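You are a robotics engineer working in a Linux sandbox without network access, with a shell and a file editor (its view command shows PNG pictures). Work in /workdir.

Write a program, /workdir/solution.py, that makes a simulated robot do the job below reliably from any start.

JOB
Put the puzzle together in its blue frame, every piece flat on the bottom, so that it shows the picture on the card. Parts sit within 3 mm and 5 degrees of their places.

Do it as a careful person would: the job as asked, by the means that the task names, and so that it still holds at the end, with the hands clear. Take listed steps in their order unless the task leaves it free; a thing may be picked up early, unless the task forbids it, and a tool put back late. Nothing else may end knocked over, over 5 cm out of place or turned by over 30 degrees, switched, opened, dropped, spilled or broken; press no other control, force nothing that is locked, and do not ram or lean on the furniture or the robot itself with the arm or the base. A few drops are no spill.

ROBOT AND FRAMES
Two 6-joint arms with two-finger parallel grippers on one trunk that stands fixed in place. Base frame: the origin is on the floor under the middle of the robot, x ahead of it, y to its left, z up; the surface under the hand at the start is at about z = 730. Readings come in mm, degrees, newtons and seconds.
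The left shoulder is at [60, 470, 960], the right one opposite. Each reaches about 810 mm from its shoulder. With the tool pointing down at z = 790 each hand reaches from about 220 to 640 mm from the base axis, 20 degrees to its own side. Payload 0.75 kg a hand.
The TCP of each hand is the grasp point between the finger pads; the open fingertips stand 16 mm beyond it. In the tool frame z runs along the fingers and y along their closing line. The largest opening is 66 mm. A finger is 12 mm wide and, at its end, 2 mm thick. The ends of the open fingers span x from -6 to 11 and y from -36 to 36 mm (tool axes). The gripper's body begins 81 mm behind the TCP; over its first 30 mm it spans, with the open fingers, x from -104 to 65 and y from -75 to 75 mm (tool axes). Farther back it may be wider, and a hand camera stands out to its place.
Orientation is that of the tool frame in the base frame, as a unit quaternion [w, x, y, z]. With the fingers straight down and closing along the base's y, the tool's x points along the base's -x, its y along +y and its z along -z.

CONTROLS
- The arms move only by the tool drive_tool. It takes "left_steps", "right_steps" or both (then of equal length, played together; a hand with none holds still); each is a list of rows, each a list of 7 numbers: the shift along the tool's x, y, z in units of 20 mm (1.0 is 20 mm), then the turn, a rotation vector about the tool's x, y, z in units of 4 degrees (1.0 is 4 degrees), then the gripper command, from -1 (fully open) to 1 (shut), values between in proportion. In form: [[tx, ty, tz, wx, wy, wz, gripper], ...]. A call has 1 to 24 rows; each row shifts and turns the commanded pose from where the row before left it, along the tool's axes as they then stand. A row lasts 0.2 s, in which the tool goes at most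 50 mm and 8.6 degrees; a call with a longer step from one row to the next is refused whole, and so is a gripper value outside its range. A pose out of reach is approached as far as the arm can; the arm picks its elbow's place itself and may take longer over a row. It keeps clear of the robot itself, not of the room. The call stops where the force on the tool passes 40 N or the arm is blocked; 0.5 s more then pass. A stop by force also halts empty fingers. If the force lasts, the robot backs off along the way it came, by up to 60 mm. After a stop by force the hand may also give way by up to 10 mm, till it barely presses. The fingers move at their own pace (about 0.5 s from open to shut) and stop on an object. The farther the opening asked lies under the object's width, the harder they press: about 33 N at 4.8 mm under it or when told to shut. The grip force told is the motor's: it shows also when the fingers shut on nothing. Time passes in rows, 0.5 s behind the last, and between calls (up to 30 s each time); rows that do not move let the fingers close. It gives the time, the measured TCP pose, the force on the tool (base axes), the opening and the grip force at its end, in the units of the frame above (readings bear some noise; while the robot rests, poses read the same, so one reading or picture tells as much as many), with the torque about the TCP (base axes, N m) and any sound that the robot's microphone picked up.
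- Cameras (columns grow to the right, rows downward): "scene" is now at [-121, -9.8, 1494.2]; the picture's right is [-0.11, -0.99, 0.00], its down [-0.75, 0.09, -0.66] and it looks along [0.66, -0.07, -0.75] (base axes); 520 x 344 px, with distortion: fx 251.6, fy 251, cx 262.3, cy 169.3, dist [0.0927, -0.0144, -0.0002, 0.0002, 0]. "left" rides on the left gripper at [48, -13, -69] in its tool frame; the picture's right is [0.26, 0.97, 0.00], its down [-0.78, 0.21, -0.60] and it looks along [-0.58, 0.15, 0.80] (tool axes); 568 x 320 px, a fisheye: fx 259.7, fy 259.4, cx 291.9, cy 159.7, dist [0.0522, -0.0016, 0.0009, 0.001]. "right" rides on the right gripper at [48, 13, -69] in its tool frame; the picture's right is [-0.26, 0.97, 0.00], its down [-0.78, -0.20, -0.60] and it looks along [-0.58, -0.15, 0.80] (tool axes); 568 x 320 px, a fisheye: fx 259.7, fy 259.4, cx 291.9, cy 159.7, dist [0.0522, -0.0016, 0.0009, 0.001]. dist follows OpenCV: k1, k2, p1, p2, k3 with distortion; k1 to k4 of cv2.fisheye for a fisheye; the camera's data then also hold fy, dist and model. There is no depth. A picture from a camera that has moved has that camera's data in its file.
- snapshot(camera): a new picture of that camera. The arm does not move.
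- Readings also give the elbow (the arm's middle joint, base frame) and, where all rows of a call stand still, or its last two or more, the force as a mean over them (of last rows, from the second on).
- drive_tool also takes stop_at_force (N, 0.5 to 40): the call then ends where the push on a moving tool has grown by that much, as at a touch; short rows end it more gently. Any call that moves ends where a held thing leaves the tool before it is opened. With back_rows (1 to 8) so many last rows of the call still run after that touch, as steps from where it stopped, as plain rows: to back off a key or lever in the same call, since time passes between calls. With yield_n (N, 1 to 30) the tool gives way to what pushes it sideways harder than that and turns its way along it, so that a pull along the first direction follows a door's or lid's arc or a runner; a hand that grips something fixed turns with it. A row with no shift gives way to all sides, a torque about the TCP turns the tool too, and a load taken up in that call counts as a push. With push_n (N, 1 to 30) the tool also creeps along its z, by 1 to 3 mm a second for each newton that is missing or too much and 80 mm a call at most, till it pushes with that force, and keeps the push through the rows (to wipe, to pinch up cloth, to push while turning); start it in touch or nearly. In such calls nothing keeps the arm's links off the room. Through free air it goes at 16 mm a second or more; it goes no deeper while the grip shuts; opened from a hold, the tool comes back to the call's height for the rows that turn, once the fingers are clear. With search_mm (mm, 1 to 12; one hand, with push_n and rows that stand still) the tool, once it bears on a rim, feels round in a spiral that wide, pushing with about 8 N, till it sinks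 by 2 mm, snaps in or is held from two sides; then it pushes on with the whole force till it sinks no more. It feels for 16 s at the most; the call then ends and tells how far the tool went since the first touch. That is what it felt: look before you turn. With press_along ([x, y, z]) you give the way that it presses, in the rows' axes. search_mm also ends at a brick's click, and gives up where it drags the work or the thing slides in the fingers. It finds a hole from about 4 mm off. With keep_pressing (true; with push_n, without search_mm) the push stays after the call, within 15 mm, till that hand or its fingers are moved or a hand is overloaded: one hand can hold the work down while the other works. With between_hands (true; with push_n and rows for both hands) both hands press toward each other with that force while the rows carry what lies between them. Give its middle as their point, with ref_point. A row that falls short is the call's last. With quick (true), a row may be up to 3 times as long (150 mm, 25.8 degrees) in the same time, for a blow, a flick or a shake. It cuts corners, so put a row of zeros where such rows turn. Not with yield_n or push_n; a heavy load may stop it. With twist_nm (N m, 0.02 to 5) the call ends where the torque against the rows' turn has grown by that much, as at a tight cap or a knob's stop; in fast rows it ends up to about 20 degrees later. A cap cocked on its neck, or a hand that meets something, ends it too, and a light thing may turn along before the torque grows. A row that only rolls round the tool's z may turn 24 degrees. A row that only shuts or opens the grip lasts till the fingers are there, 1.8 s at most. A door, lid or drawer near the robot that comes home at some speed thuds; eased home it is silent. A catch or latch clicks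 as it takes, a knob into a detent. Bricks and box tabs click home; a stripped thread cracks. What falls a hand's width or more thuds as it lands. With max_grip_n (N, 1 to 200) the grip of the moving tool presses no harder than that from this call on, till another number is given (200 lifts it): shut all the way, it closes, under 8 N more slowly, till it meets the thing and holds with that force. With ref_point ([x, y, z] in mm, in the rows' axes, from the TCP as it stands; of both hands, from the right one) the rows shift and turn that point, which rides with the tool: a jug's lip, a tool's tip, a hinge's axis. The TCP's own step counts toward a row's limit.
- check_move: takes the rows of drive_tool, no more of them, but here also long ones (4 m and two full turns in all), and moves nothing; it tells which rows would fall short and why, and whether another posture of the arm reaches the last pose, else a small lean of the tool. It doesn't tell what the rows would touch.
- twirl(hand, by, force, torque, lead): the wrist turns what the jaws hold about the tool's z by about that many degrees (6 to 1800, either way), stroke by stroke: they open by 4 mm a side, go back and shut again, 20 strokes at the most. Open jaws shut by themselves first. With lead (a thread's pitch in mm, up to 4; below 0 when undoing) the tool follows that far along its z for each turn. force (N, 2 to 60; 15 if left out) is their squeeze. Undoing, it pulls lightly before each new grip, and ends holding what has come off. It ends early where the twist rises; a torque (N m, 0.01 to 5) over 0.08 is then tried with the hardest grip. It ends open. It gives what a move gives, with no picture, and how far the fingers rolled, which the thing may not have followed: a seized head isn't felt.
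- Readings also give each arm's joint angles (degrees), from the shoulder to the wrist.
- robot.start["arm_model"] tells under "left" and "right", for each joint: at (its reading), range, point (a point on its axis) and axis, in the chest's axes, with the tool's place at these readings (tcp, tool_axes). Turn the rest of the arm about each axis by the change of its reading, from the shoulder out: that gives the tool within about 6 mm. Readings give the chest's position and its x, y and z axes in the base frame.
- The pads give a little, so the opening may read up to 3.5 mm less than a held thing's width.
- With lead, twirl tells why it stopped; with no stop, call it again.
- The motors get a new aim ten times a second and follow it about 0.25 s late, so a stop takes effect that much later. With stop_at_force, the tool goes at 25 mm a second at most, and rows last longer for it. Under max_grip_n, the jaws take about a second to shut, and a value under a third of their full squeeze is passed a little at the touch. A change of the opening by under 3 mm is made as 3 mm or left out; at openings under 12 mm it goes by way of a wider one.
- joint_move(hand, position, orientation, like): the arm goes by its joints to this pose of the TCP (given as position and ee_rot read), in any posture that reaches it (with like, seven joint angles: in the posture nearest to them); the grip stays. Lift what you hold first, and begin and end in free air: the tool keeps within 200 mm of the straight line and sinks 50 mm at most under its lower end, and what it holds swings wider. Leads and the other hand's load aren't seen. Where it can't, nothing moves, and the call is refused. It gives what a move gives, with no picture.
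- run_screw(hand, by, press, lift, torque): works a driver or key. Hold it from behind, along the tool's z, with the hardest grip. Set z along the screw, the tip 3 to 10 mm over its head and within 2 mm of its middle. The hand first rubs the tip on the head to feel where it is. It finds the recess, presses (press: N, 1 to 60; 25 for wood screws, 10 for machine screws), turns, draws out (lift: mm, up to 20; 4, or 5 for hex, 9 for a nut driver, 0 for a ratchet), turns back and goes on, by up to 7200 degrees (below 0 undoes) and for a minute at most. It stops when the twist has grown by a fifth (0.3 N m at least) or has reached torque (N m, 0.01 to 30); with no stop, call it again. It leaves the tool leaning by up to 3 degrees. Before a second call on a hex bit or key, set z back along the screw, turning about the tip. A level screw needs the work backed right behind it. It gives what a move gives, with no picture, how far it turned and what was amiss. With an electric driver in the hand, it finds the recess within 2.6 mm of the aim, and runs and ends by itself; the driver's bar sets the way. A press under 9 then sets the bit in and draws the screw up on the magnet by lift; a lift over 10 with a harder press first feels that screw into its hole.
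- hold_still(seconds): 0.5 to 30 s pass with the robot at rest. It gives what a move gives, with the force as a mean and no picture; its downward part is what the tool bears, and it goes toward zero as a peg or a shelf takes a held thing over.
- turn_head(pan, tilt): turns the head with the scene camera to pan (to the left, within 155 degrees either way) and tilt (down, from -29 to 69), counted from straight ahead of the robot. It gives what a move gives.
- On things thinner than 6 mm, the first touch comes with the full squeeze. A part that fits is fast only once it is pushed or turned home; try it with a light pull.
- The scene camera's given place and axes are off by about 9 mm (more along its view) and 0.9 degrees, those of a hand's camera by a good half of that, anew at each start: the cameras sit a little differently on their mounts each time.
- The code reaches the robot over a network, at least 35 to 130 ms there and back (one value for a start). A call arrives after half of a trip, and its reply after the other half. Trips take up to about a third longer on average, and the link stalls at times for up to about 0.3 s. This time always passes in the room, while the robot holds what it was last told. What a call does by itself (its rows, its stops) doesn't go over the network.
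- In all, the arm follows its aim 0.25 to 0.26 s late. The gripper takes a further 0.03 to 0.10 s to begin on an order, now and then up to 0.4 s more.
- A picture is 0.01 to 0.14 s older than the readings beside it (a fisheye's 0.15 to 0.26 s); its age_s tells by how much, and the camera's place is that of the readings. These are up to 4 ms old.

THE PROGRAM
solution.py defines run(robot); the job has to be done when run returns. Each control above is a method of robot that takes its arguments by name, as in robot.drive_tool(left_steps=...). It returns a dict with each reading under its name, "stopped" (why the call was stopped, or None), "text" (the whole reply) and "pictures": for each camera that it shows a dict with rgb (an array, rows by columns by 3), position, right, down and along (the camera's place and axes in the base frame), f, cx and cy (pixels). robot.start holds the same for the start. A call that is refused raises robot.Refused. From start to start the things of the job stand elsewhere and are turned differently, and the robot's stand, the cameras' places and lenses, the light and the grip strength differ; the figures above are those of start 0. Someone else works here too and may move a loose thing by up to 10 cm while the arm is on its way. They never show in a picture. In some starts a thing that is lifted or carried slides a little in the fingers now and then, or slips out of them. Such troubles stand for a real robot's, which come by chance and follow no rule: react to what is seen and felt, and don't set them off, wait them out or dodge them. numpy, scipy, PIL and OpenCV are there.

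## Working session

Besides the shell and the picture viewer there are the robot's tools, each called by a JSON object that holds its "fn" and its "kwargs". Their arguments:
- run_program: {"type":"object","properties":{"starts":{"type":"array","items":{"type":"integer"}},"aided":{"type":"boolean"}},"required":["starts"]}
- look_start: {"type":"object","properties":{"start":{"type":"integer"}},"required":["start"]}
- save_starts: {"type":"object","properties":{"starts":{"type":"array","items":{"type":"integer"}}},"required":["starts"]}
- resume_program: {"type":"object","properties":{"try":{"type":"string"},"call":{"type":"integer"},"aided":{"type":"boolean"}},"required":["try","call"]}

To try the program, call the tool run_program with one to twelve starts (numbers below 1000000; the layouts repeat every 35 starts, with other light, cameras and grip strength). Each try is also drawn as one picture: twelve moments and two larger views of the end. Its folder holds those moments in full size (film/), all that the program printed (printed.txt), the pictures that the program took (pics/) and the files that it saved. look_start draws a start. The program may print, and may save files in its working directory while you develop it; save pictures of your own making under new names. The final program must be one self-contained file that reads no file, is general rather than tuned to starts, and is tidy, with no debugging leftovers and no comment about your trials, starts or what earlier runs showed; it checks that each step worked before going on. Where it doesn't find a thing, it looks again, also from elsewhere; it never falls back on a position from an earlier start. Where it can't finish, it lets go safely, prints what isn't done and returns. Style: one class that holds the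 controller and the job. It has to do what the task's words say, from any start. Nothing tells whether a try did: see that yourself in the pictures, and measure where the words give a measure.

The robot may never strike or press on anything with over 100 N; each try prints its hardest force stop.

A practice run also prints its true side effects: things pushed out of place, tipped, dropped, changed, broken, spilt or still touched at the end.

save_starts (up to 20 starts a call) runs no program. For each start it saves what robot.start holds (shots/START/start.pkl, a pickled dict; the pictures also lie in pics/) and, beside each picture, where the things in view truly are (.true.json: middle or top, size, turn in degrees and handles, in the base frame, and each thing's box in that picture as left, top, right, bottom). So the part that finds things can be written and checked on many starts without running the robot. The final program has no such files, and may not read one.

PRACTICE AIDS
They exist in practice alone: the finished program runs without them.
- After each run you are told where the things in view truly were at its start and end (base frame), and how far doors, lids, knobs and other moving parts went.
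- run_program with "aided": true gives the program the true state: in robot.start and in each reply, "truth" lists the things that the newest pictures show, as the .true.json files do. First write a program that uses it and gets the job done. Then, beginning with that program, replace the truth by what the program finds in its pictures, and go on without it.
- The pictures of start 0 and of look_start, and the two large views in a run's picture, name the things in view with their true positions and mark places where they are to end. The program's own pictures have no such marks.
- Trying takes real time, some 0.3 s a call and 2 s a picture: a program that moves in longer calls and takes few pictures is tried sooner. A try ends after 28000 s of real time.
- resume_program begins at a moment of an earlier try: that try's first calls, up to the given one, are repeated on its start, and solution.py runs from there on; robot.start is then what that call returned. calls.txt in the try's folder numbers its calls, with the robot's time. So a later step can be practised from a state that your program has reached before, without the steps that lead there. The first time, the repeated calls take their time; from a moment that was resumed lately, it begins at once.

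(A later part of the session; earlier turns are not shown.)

{"fn": "run_program", "kwargs": {"starts": [176019,177011,178003,179030,180022,181014,182006,183033,184025,185017,186009,187001]}}

```text
start 176019: the program ran to its end; ended at 613 s after 546 calls; force stops 0; side effects: none; picture: runs/069_start176019/film.png
truly, at the start (base frame, mm): puzzle piece middle [232.0, 36.0, 747.0], turned 6.0 degrees; puzzle piece middle [490.0, -178.0, 747.0], turned -36.0 degrees; puzzle piece middle [411.0, -491.0, 747.0], turned 118.0 degrees; puzzle piece middle [471.0, -76.0, 747.0], turned -31.0 degrees; puzzle piece middle [394.0, -626.0, 747.0], turned 142.0 degrees; puzzle piece middle [223.0, -647.0, 747.0], turned -148.0 degrees; puzzle piece middle [309.0, 174.0, 738.0], turned 29.0 degrees; puzzle piece middle [516.0, -612.0, 744.0], turned -92.0 degrees; puzzle piece middle [460.0, 34.0, 747.0], turned 37.0 degrees; puzzle piece middle [319.0, -30.0, 747.0], turned -61.0 degrees; puzzle piece middle [485.0, -376.0, 747.0], turned 8.0 degrees; puzzle piece middle [211.0, -541.0, 747.0], turned -27.0 degrees; puzzle frame middle [330.0, -275.0, 745.0], turned -90.0 degrees; cream project board middle [330.0, -275.0, 737.0], turned -90.0 degrees; harbour picture card middle [660.0, -257.0, 841.0], turned -99.0 degrees
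truly, at the end (base frame, mm): puzzle piece middle [279.0, -206.0, 752.0], turned -90.0 degrees; puzzle piece middle [330.0, -199.0, 752.0], turned -90.0 degrees; puzzle piece middle [381.0, -206.0, 752.0], turned -90.0 degrees; puzzle piece middle [286.0, -250.0, 752.0], turned -90.0 degrees; puzzle piece middle [330.0, -250.0, 752.0], turned -90.0 degrees; puzzle piece middle [374.0, -250.0, 752.0], turned -90.0 degrees; puzzle piece middle [279.0, -300.0, 752.0], turned -90.0 degrees; puzzle piece middle [330.0, -300.0, 752.0], turned -90.0 degrees; puzzle piece middle [381.0, -301.0, 752.0], turned -90.0 degrees; puzzle piece middle [286.0, -350.0, 752.0], turned -90.0 degrees; puzzle piece middle [330.0, -343.0, 752.0], turned -91.0 degrees; puzzle piece middle [374.0, -350.0, 752.0], turned -90.0 degrees; puzzle frame middle [330.0, -275.0, 745.0], turned -90.0 degrees; cream project board middle [330.0, -275.0, 737.0], turned -90.0 degrees; harbour picture card middle [660.0, -257.0, 841.0], turned -99.0 degrees
The puzzle is complete.

start 177011: the program ran to its end; ended at 860 s after 709 calls; force stops 0; side effects: none; picture: runs/069_start177011/film.png
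truly, at the start (base frame, mm): puzzle piece middle [312.0, 179.0, 747.0], turned -39.0 degrees; puzzle piece middle [325.0, 70.0, 747.0], turned 104.0 degrees; puzzle piece middle [570.0, -152.0, 747.0], turned 1.0 degrees; puzzle piece middle [570.0, 48.0, 747.0], turned 45.0 degrees; puzzle piece middle [577.0, -472.0, 747.0], turned -174.0 degrees; puzzle piece middle [361.0, -461.0, 747.0], turned 92.0 degrees; puzzle piece middle [498.0, 162.0, 747.0], turned 53.0 degrees; puzzle piece middle [444.0, -477.0, 747.0], turned -179.0 degrees; puzzle piece middle [588.0, 193.0, 747.0], turned -113.0 degrees; puzzle piece middle [424.0, 75.0, 747.0], turned -87.0 degrees; puzzle piece middle [516.0, -357.0, 747.0], turned -6.0 degrees; puzzle piece middle [416.0, -388.0, 747.0], turned 86.0 degrees; puzzle frame middle [430.0, -125.0, 745.0], turned -90.0 degrees; cream project board middle [430.0, -125.0, 737.0], turned -90.0 degrees
truly, at the end (base frame, mm): puzzle piece middle [381.0, -54.0, 752.0], turned -90.0 degrees; puzzle piece middle [431.0, -47.0, 752.0], turned -90.0 degrees; puzzle piece middle [482.0, -53.0, 752.0], turned -90.0 degrees; puzzle piece middle [388.0, -97.0, 752.0], turned -90.0 degrees; puzzle piece middle [431.0, -97.0, 752.0], turned -90.0 degrees; puzzle piece middle [475.0, -97.0, 752.0], turned -90.0 degrees; puzzle piece middle [380.0, -148.0, 752.0], turned -91.0 degrees; puzzle piece middle [431.0, -148.0, 752.0], turned -90.0 degrees; puzzle piece middle [482.0, -148.0, 752.0], turned -90.0 degrees; puzzle piece middle [387.0, -197.0, 752.0], turned -90.0 degrees; puzzle piece middle [431.0, -191.0, 752.0], turned -91.0 degrees; puzzle piece middle [475.0, -198.0, 752.0], turned -91.0 degrees
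The puzzle is complete.

start 178003: the program ran to its end; ended at 665 s after 592 calls; force stops 0; side effects: none; picture: runs/069_start178003/film.png
truly, at the start (base frame, mm): puzzle piece middle [282.0, 136.0, 747.0], turned 6.0 degrees; puzzle piece middle [273.0, 65.0, 747.0], turned -91.0 degrees; puzzle piece middle [498.0, -445.0, 747.0], turned 173.0 degrees; puzzle piece middle [525.0, 56.0, 747.0], turned -65.0 degrees; puzzle piece middle [527.0, -541.0, 747.0], turned 58.0 degrees; puzzle piece middle [299.0, -560.0, 744.0], turned -42.0 degrees; puzzle piece middle [380.0, 135.0, 747.0], turned -11.0 degrees; puzzle piece middle [398.0, -513.0, 747.0], turned 25.0 degrees; puzzle piece middle [500.0, 174.0, 747.0], turned -46.0 degrees; puzzle piece middle [403.0, 52.0, 747.0], turned -104.0 degrees; puzzle piece middle [448.0, -348.0, 747.0], turned 136.0 degrees; puzzle piece middle [265.0, -348.0, 747.0], turned -49.0 degrees; puzzle frame middle [380.0, -175.0, 745.0], turned -90.0 degrees; cream project board middle [380.0, -175.0, 737.0], turned -90.0 degrees; harbour picture card middle [682.0, -245.0, 841.0], turned -90.0 degrees
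truly, at the end (base frame, mm): puzzle piece middle [329.0, -105.0, 752.0], turned -89.0 degrees; puzzle piece middle [379.0, -98.0, 752.0], turned -90.0 degrees; puzzle piece middle [430.0, -105.0, 752.0], turned -89.0 degrees; puzzle piece middle [336.0, -149.0, 752.0], turned -90.0 degrees; puzzle piece middle [380.0, -149.0, 752.0], turned -90.0 degrees; puzzle piece middle [424.0, -148.0, 752.0], turned -90.0 degrees; puzzle piece middle [329.0, -200.0, 752.0], turned -90.0 degrees; puzzle piece middle [380.0, -200.0, 752.0], turned -89.0 degrees; puzzle piece middle [431.0, -199.0, 752.0], turned -90.0 degrees; puzzle piece middle [336.0, -250.0, 752.0], turned -90.0 degrees; puzzle piece middle [380.0, -243.0, 752.0], turned -89.0 degrees; puzzle piece middle [424.0, -249.0, 752.0], turned -90.0 degrees
The puzzle is complete.

start 179030: the program ran to its end; ended at 755 s after 612 calls; force stops 0; side effects: none; picture: runs/069_start179030/film.png
truly, at the start (base frame, mm): puzzle piece middle [382.0, 186.0, 747.0], turned 6.0 degrees; puzzle piece middle [375.0, 70.0, 747.0], turned 104.0 degrees; puzzle piece middle [476.0, -333.0, 747.0], turned 43.0 degrees; puzzle piece middle [603.0, 282.0, 738.0], turned -121.0 degrees; puzzle piece middle [634.0, -451.0, 747.0], turned -27.0 degrees; puzzle piece middle [391.0, -529.0, 738.0], turned -146.0 degrees; puzzle piece middle [449.0, 272.0, 743.0], turned 100.0 degrees; puzzle piece middle [494.0, -504.0, 745.0], turned -176.0 degrees; puzzle piece middle [566.0, 182.0, 747.0], turned 26.0 degrees; puzzle piece middle [539.0, 83.0, 747.0], turned -44.0 degrees; puzzle piece middle [630.0, -263.0, 747.0], turned -15.0 degrees; puzzle piece middle [381.0, -321.0, 747.0], turned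 79.0 degrees; puzzle frame middle [480.0, -125.0, 745.0], turned -90.0 degrees; cream project board middle [480.0, -125.0, 737.0], turned -90.0 degrees
truly, at the end (base frame, mm): puzzle piece middle [431.0, -53.0, 752.0], turned -90.0 degrees; puzzle piece middle [481.0, -47.0, 752.0], turned -90.0 degrees; puzzle piece middle [532.0, -54.0, 752.0], turned -90.0 degrees; puzzle piece middle [438.0, -97.0, 752.0], turned -90.0 degrees; puzzle piece middle [481.0, -97.0, 752.0], turned -90.0 degrees; puzzle piece middle [526.0, -97.0, 752.0], turned -90.0 degrees; puzzle piece middle [431.0, -148.0, 752.0], turned -90.0 degrees; puzzle piece middle [482.0, -148.0, 752.0], turned -90.0 degrees; puzzle piece middle [532.0, -149.0, 752.0], turned -90.0 degrees; puzzle piece middle [437.0, -197.0, 752.0], turned -90.0 degrees; puzzle piece middle [481.0, -191.0, 752.0], turned -90.0 degrees; puzzle piece middle [525.0, -198.0, 752.0], turned -91.0 degrees
The puzzle is complete.

start 180022: the program ran to its end; ended at 610 s after 564 calls; force stops 0; side effects: none; picture: runs/069_start180022/film.png
truly, at the start (base frame, mm): puzzle piece middle [232.0, 236.0, 747.0], turned 6.0 degrees; puzzle piece middle [225.0, 120.0, 747.0], turned 104.0 degrees; puzzle piece middle [357.0, -268.0, 747.0], turned 81.0 degrees; puzzle piece middle [406.0, 127.0, 747.0], turned -74.0 degrees; puzzle piece middle [512.0, -434.0, 744.0], turned 73.0 degrees; puzzle piece middle [308.0, -471.0, 743.0], turned -136.0 degrees; puzzle piece middle [480.0, 115.0, 747.0], turned -91.0 degrees; puzzle piece middle [330.0, -385.0, 747.0], turned 99.0 degrees; puzzle piece middle [521.0, 198.0, 744.0], turned -175.0 degrees; puzzle piece middle [303.0, 338.0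, 738.0], turned -47.0 degrees; puzzle piece middle [468.0, -303.0, 747.0], turned -60.0 degrees; puzzle piece middle [261.0, -303.0, 747.0], turned -135.0 degrees; puzzle frame middle [330.0, -75.0, 745.0], turned -90.0 degrees; cream project board middle [330.0, -75.0, 737.0], turned -90.0 degrees; harbour picture card middle [631.0, -29.0, 841.0], turned -89.0 degrees
truly, at the end (base frame, mm): puzzle piece middle [279.0, -4.0, 752.0], turned -91.0 degrees; puzzle piece middle [330.0, 2.0, 752.0], turned -90.0 degrees; puzzle piece middle [380.0, -5.0, 752.0], turned -90.0 degrees; puzzle piece middle [286.0, -48.0, 752.0], turned -90.0 degrees; puzzle piece middle [329.0, -48.0, 752.0], turned -90.0 degrees; puzzle piece middle [374.0, -48.0, 752.0], turned -90.0 degrees; puzzle piece middle [278.0, -99.0, 752.0], turned -91.0 degrees; puzzle piece middle [329.0, -99.0, 752.0], turned -90.0 degrees; puzzle piece middle [380.0, -99.0, 752.0], turned -90.0 degrees; puzzle piece middle [285.0, -148.0, 752.0], turned -90.0 degrees; puzzle piece middle [329.0, -142.0, 752.0], turned -91.0 degrees; puzzle piece middle [373.0, -149.0, 752.0], turned -91.0 degrees
The puzzle is complete.

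start 181014: the program ran to its end; ended at 644 s after 532 calls; force stops 0; side effects: none; picture: runs/069_start181014/film.png
truly, at the start (base frame, mm): puzzle piece middle [316.0, 266.0, 747.0], turned 99.0 degrees; puzzle piece middle [328.0, 101.0, 747.0], turned 30.0 degrees; puzzle piece middle [418.0, -311.0, 747.0], turned -174.0 degrees; puzzle piece middle [447.0, 241.0, 747.0], turned 110.0 degrees; puzzle piece middle [341.0, -464.0, 744.0], turned 141.0 degrees; puzzle piece middle [528.0, 348.0, 738.0], turned 114.0 degrees; puzzle piece middle [369.0, 367.0, 738.0], turned -98.0 degrees; puzzle piece middle [624.0, 166.0, 743.0], turned -46.0 degrees; puzzle piece middle [583.0, -148.0, 747.0], turned 130.0 degrees; puzzle piece middle [313.0, -252.0, 747.0], turned 31.0 degrees; puzzle frame middle [430.0, -75.0, 745.0], turned -90.0 degrees; cream project board middle [430.0, -75.0, 737.0], turned -90.0 degrees
truly, at the end (base frame, mm): puzzle piece middle [379.0, -4.0, 752.0], turned -90.0 degrees; puzzle piece middle [430.0, 2.0, 752.0], turned -90.0 degrees; puzzle piece middle [481.0, -5.0, 752.0], turned -90.0 degrees; puzzle piece middle [386.0, -48.0, 752.0], turned -90.0 degrees; puzzle piece middle [430.0, -48.0, 752.0], turned -90.0 degrees; puzzle piece middle [474.0, -48.0, 752.0], turned -90.0 degrees; puzzle piece middle [379.0, -99.0, 752.0], turned -91.0 degrees; puzzle piece middle [430.0, -99.0, 752.0], turned -90.0 degrees; puzzle piece middle [481.0, -99.0, 752.0], turned -90.0 degrees; puzzle piece middle [385.0, -148.0, 752.0], turned -90.0 degrees; puzzle piece middle [429.0, -142.0, 752.0], turned -90.0 degrees; puzzle piece middle [474.0, -149.0, 752.0], turned -91.0 degrees; box of coloured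 card middle [295.0, -880.0, 769.0], turned -180.0 degrees
The puzzle is complete.

start 182006: the program ran to its end; ended at 709 s after 637 calls; force stops 0; side effects: none; picture: runs/069_start182006/film.png
truly, at the start (base frame, mm): puzzle piece middle [282.0, 136.0, 747.0], turned 6.0 degrees; puzzle piece middle [275.0, 20.0, 747.0], turned 104.0 degrees; puzzle piece middle [404.0, -337.0, 747.0], turned 9.0 degrees; puzzle piece middle [419.0, 227.0, 738.0], turned 95.0 degrees; puzzle piece middle [519.0, -500.0, 747.0], turned 24.0 degrees; puzzle piece middle [321.0, -577.0, 738.0], turned -98.0 degrees; puzzle piece middle [391.0, 69.0, 747.0], turned -120.0 degrees; puzzle piece middle [413.0, -515.0, 747.0], turned -153.0 degrees; puzzle piece middle [531.0, 172.0, 747.0], turned 0.0 degrees; puzzle piece middle [492.0, -6.0, 747.0], turned -88.0 degrees; puzzle piece middle [496.0, -348.0, 747.0], turned 96.0 degrees; puzzle piece middle [290.0, -376.0, 747.0], turned 34.0 degrees; puzzle frame middle [380.0, -175.0, 745.0], turned -90.0 degrees; cream project board middle [380.0, -175.0, 737.0], turned -90.0 degrees; harbour picture card middle [691.0, -195.0, 841.0], turned -75.0 degrees
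truly, at the end (base frame, mm): puzzle piece middle [330.0, -104.0, 752.0], turned -90.0 degrees; puzzle piece middle [380.0, -97.0, 752.0], turned -90.0 degrees; puzzle piece middle [432.0, -104.0, 752.0], turned -90.0 degrees; puzzle piece middle [337.0, -147.0, 752.0], turned -90.0 degrees; puzzle piece middle [381.0, -147.0, 752.0], turned -89.0 degrees; puzzle piece middle [425.0, -148.0, 752.0], turned -90.0 degrees; puzzle piece middle [330.0, -198.0, 752.0], turned -90.0 degrees; puzzle piece middle [381.0, -198.0, 752.0], turned -90.0 degrees; puzzle piece middle [432.0, -199.0, 752.0], turned -90.0 degrees; puzzle piece middle [337.0, -248.0, 752.0], turned -90.0 degrees; puzzle piece middle [381.0, -241.0, 752.0], turned -91.0 degrees; puzzle piece middle [425.0, -248.0, 752.0], turned -91.0 degrees
The puzzle is complete.

start 183033: the program ran to its end; ended at 689 s after 590 calls; force stops 0; side effects: none; picture: runs/069_start183033/film.png
truly, at the start (base frame, mm): puzzle piece middle [282.0, 186.0, 747.0], turned 6.0 degrees; puzzle piece middle [273.0, 96.0, 747.0], turned -93.0 degrees; puzzle piece middle [402.0, -398.0, 747.0], turned -25.0 degrees; puzzle piece middle [464.0, 47.0, 747.0], turned 12.0 degrees; puzzle piece middle [499.0, -524.0, 743.0], turned -87.0 degrees; puzzle piece middle [268.0, -440.0, 747.0], turned 47.0 degrees; puzzle piece middle [454.0, 171.0, 747.0], turned -162.0 degrees; puzzle piece middle [364.0, -508.0, 744.0], turned 87.0 degrees; puzzle piece middle [478.0, 251.0, 745.0], turned 0.0 degrees; puzzle piece middle [572.0, 109.0, 743.0], turned 14.0 degrees; puzzle piece middle [535.0, -308.0, 747.0], turned 17.0 degrees; puzzle piece middle [302.0, -339.0, 747.0], turned 60.0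 degrees; puzzle frame middle [380.0, -125.0, 745.0], turned -90.0 degrees; cream project board middle [380.0, -125.0, 737.0], turned -90.0 degrees; harbour picture card middle [695.0, -179.0, 841.0], turned -87.0 degrees
truly, at the end (base frame, mm): puzzle piece middle [330.0, -54.0, 752.0], turned -90.0 degrees; puzzle piece middle [381.0, -48.0, 752.0], turned -91.0 degrees; puzzle piece middle [432.0, -55.0, 752.0], turned -90.0 degrees; puzzle piece middle [337.0, -98.0, 752.0], turned -91.0 degrees; puzzle piece middle [381.0, -98.0, 752.0], turned -90.0 degrees; puzzle piece middle [425.0, -98.0, 752.0], turned -90.0 degrees; puzzle piece middle [330.0, -149.0, 752.0], turned -90.0 degrees; puzzle piece middle [381.0, -149.0, 752.0], turned -90.0 degrees; puzzle piece middle [431.0, -149.0, 752.0], turned -90.0 degrees; puzzle piece middle [336.0, -198.0, 752.0], turned -90.0 degrees; puzzle piece middle [380.0, -192.0, 752.0], turned -91.0 degrees; puzzle piece middle [424.0, -199.0, 752.0], turned -91.0 degrees
The puzzle is complete.

start 184025: the program ran to its end; ended at 691 s after 631 calls; force stops 0; side effects: none; picture: runs/069_start184025/film.png
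truly, at the start (base frame, mm): puzzle piece middle [228.0, 208.0, 747.0], turned -34.0 degrees; puzzle piece middle [226.0, 50.0, 747.0], turned -85.0 degrees; puzzle piece middle [338.0, -295.0, 747.0], turned -142.0 degrees; puzzle piece middle [481.0, 47.0, 747.0], turned -135.0 degrees; puzzle piece middle [473.0, -444.0, 747.0], turned -174.0 degrees; puzzle piece middle [246.0, -532.0, 742.0], turned 56.0 degrees; puzzle piece middle [331.0, 260.0, 744.0], turned -68.0 degrees; puzzle piece middle [271.0, -428.0, 747.0], turned 56.0 degrees; puzzle piece middle [425.0, 214.0, 747.0], turned 59.0 degrees; puzzle piece middle [354.0, 61.0, 747.0], turned -45.0 degrees; puzzle piece middle [449.0, -333.0, 747.0], turned -37.0 degrees; puzzle piece middle [217.0, -333.0, 747.0], turned 103.0 degrees; puzzle frame middle [330.0, -125.0, 745.0], turned -90.0 degrees; cream project board middle [330.0, -125.0, 737.0], turned -90.0 degrees; harbour picture card middle [667.0, -203.0, 841.0], turned -67.0 degrees
truly, at the end (base frame, mm): puzzle piece middle [280.0, -55.0, 752.0], turned -90.0 degrees; puzzle piece middle [330.0, -48.0, 752.0], turned -90.0 degrees; puzzle piece middle [381.0, -55.0, 752.0], turned -90.0 degrees; puzzle piece middle [286.0, -98.0, 752.0], turned -90.0 degrees; puzzle piece middle [331.0, -98.0, 752.0], turned -90.0 degrees; puzzle piece middle [375.0, -98.0, 752.0], turned -90.0 degrees; puzzle piece middle [280.0, -149.0, 752.0], turned -90.0 degrees; puzzle piece middle [331.0, -149.0, 752.0], turned -90.0 degrees; puzzle piece middle [382.0, -149.0, 752.0], turned -90.0 degrees; puzzle piece middle [287.0, -199.0, 752.0], turned -90.0 degrees; puzzle piece middle [331.0, -192.0, 752.0], turned -91.0 degrees; puzzle piece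 middle [375.0, -199.0, 752.0], turned -91.0 degrees
The puzzle is complete.

start 185017: the program ran to its end; ended at 741 s after 640 calls; force stops 0; side effects: none; picture: runs/069_start185017/film.png
truly, at the start (base frame, mm): puzzle piece middle [320.0, 182.0, 747.0], turned 159.0 degrees; puzzle piece middle [325.0, 20.0, 747.0], turned 104.0 degrees; puzzle piece middle [580.0, -163.0, 747.0], turned -150.0 degrees; puzzle piece middle [621.0, 187.0, 743.0], turned -36.0 degrees; puzzle piece middle [573.0, -502.0, 747.0], turned 29.0 degrees; puzzle piece middle [325.0, -556.0, 745.0], turned -134.0 degrees; puzzle piece middle [430.0, 135.0, 747.0], turned -11.0 degrees; puzzle piece middle [430.0, -485.0, 747.0], turned 99.0 degrees; puzzle piece middle [541.0, 98.0, 747.0], turned 161.0 degrees; puzzle piece middle [429.0, 227.0, 738.0], turned 2.0 degrees; puzzle piece middle [457.0, -400.0, 747.0], turned -82.0 degrees; puzzle piece middle [386.0, -359.0, 747.0], turned 180.0 degrees; puzzle frame middle [430.0, -175.0, 745.0], turned -90.0 degrees; cream project board middle [430.0, -175.0, 737.0], turned -90.0 degrees
truly, at the end (base frame, mm): puzzle piece middle [380.0, -104.0, 752.0], turned -90.0 degrees; puzzle piece middle [431.0, -98.0, 752.0], turned -90.0 degrees; puzzle piece middle [482.0, -104.0, 752.0], turned -90.0 degrees; puzzle piece middle [387.0, -148.0, 752.0], turned -90.0 degrees; puzzle piece middle [431.0, -148.0, 752.0], turned -90.0 degrees; puzzle piece middle [475.0, -148.0, 752.0], turned -90.0 degrees; puzzle piece middle [380.0, -199.0, 752.0], turned -90.0 degrees; puzzle piece middle [431.0, -199.0, 752.0], turned -90.0 degrees; puzzle piece middle [482.0, -199.0, 752.0], turned -90.0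 degrees; puzzle piece middle [387.0, -248.0, 752.0], turned -90.0 degrees; puzzle piece middle [431.0, -242.0, 752.0], turned -90.0 degrees; puzzle piece middle [475.0, -248.0, 752.0], turned -90.0 degrees
The puzzle is complete.

start 186009: the program ran to its end; ended at 722 s after 650 calls; force stops 0; side effects: none; picture: runs/069_start186009/film.png
truly, at the start (base frame, mm): puzzle piece middle [282.0, 236.0, 747.0], turned 6.0 degrees; puzzle piece middle [275.0, 120.0, 747.0], turned 104.0 degrees; puzzle piece middle [548.0, -231.0, 748.0], turned -175.0 degrees; puzzle piece middle [537.0, 99.0, 747.0], turned 80.0 degrees; puzzle piece middle [426.0, -363.0, 747.0], turned -81.0 degrees; puzzle piece middle [269.0, -456.0, 744.0], turned -84.0 degrees; puzzle piece middle [315.0, 302.0, 745.0], turned -180.0 degrees; puzzle piece middle [474.0, -517.0, 738.0], turned 51.0 degrees; puzzle piece middle [535.0, 299.0, 746.0], turned -111.0 degrees; puzzle piece middle [419.0, 330.0, 738.0], turned 123.0 degrees; puzzle piece middle [541.0, -98.0, 747.0], turned 139.0 degrees; puzzle piece middle [268.0, -288.0, 747.0], turned 153.0 degrees; box of coloured card middle [245.0, -880.0, 769.0], turned 180.0 degrees
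truly, at the end (base frame, mm): puzzle piece middle [329.0, -4.0, 752.0], turned -90.0 degrees; puzzle piece middle [380.0, 2.0, 752.0], turned -90.0 degrees; puzzle piece middle [431.0, -5.0, 752.0], turned -90.0 degrees; puzzle piece middle [336.0, -48.0, 752.0], turned -90.0 degrees; puzzle piece middle [380.0, -48.0, 752.0], turned -90.0 degrees; puzzle piece middle [424.0, -48.0, 752.0], turned -90.0 degrees; puzzle piece middle [329.0, -98.0, 752.0], turned -91.0 degrees; puzzle piece middle [379.0, -99.0, 752.0], turned -90.0 degrees; puzzle piece middle [430.0, -99.0, 752.0], turned -90.0 degrees; puzzle piece middle [335.0, -148.0, 752.0], turned -90.0 degrees; puzzle piece middle [379.0, -142.0, 752.0], turned -91.0 degrees; puzzle piece middle [423.0, -149.0, 752.0], turned -91.0 degrees
The puzzle is complete.

start 187001: the program ran to its end; ended at 677 s after 587 calls; force stops 0; side effects: none; picture: runs/069_start187001/film.png
truly, at the start (base frame, mm): puzzle piece middle [327.0, 111.0, 747.0], turned 106.0 degrees; puzzle piece middle [325.0, 20.0, 747.0], turned 104.0 degrees; puzzle piece middle [430.0, -417.0, 747.0], turned 3.0 degrees; puzzle piece middle [546.0, -5.0, 747.0], turned -55.0 degrees; puzzle piece middle [579.0, -465.0, 747.0], turned -55.0 degrees; puzzle piece middle [333.0, -471.0, 747.0], turned -90.0 degrees; puzzle piece middle [411.0, 111.0, 747.0], turned 84.0 degrees; puzzle piece middle [426.0, -551.0, 746.0], turned -46.0 degrees; puzzle piece middle [562.0, 184.0, 747.0], turned -73.0 degrees; puzzle piece middle [442.0, 8.0, 747.0], turned -59.0 degrees; puzzle piece middle [592.0, -309.0, 747.0], turned 155.0 degrees; puzzle piece middle [346.0, -376.0, 747.0], turned -176.0 degrees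; puzzle frame middle [430.0, -175.0, 745.0], turned -90.0 degrees; cream project board middle [430.0, -175.0, 737.0], turned -90.0 degrees
truly, at the end (base frame, mm): puzzle piece middle [379.0, -105.0, 752.0], turned -91.0 degrees; puzzle piece middle [430.0, -99.0, 752.0], turned -90.0 degrees; puzzle piece middle [481.0, -106.0, 752.0], turned -90.0 degrees; puzzle piece middle [386.0, -149.0, 752.0], turned -90.0 degrees; puzzle piece middle [429.0, -149.0, 752.0], turned -90.0 degrees; puzzle piece middle [474.0, -150.0, 752.0], turned -91.0 degrees; puzzle piece middle [379.0, -200.0, 752.0], turned -91.0 degrees; puzzle piece middle [429.0, -200.0, 752.0], turned -91.0 degrees; puzzle piece middle [480.0, -201.0, 752.0], turned -90.0 degrees; puzzle piece middle [385.0, -250.0, 752.0], turned -90.0 degrees; puzzle piece middle [429.0, -243.0, 752.0], turned -90.0 degrees; puzzle piece middle [473.0, -251.0, 752.0], turned -91.0 degrees
The puzzle is complete.
```

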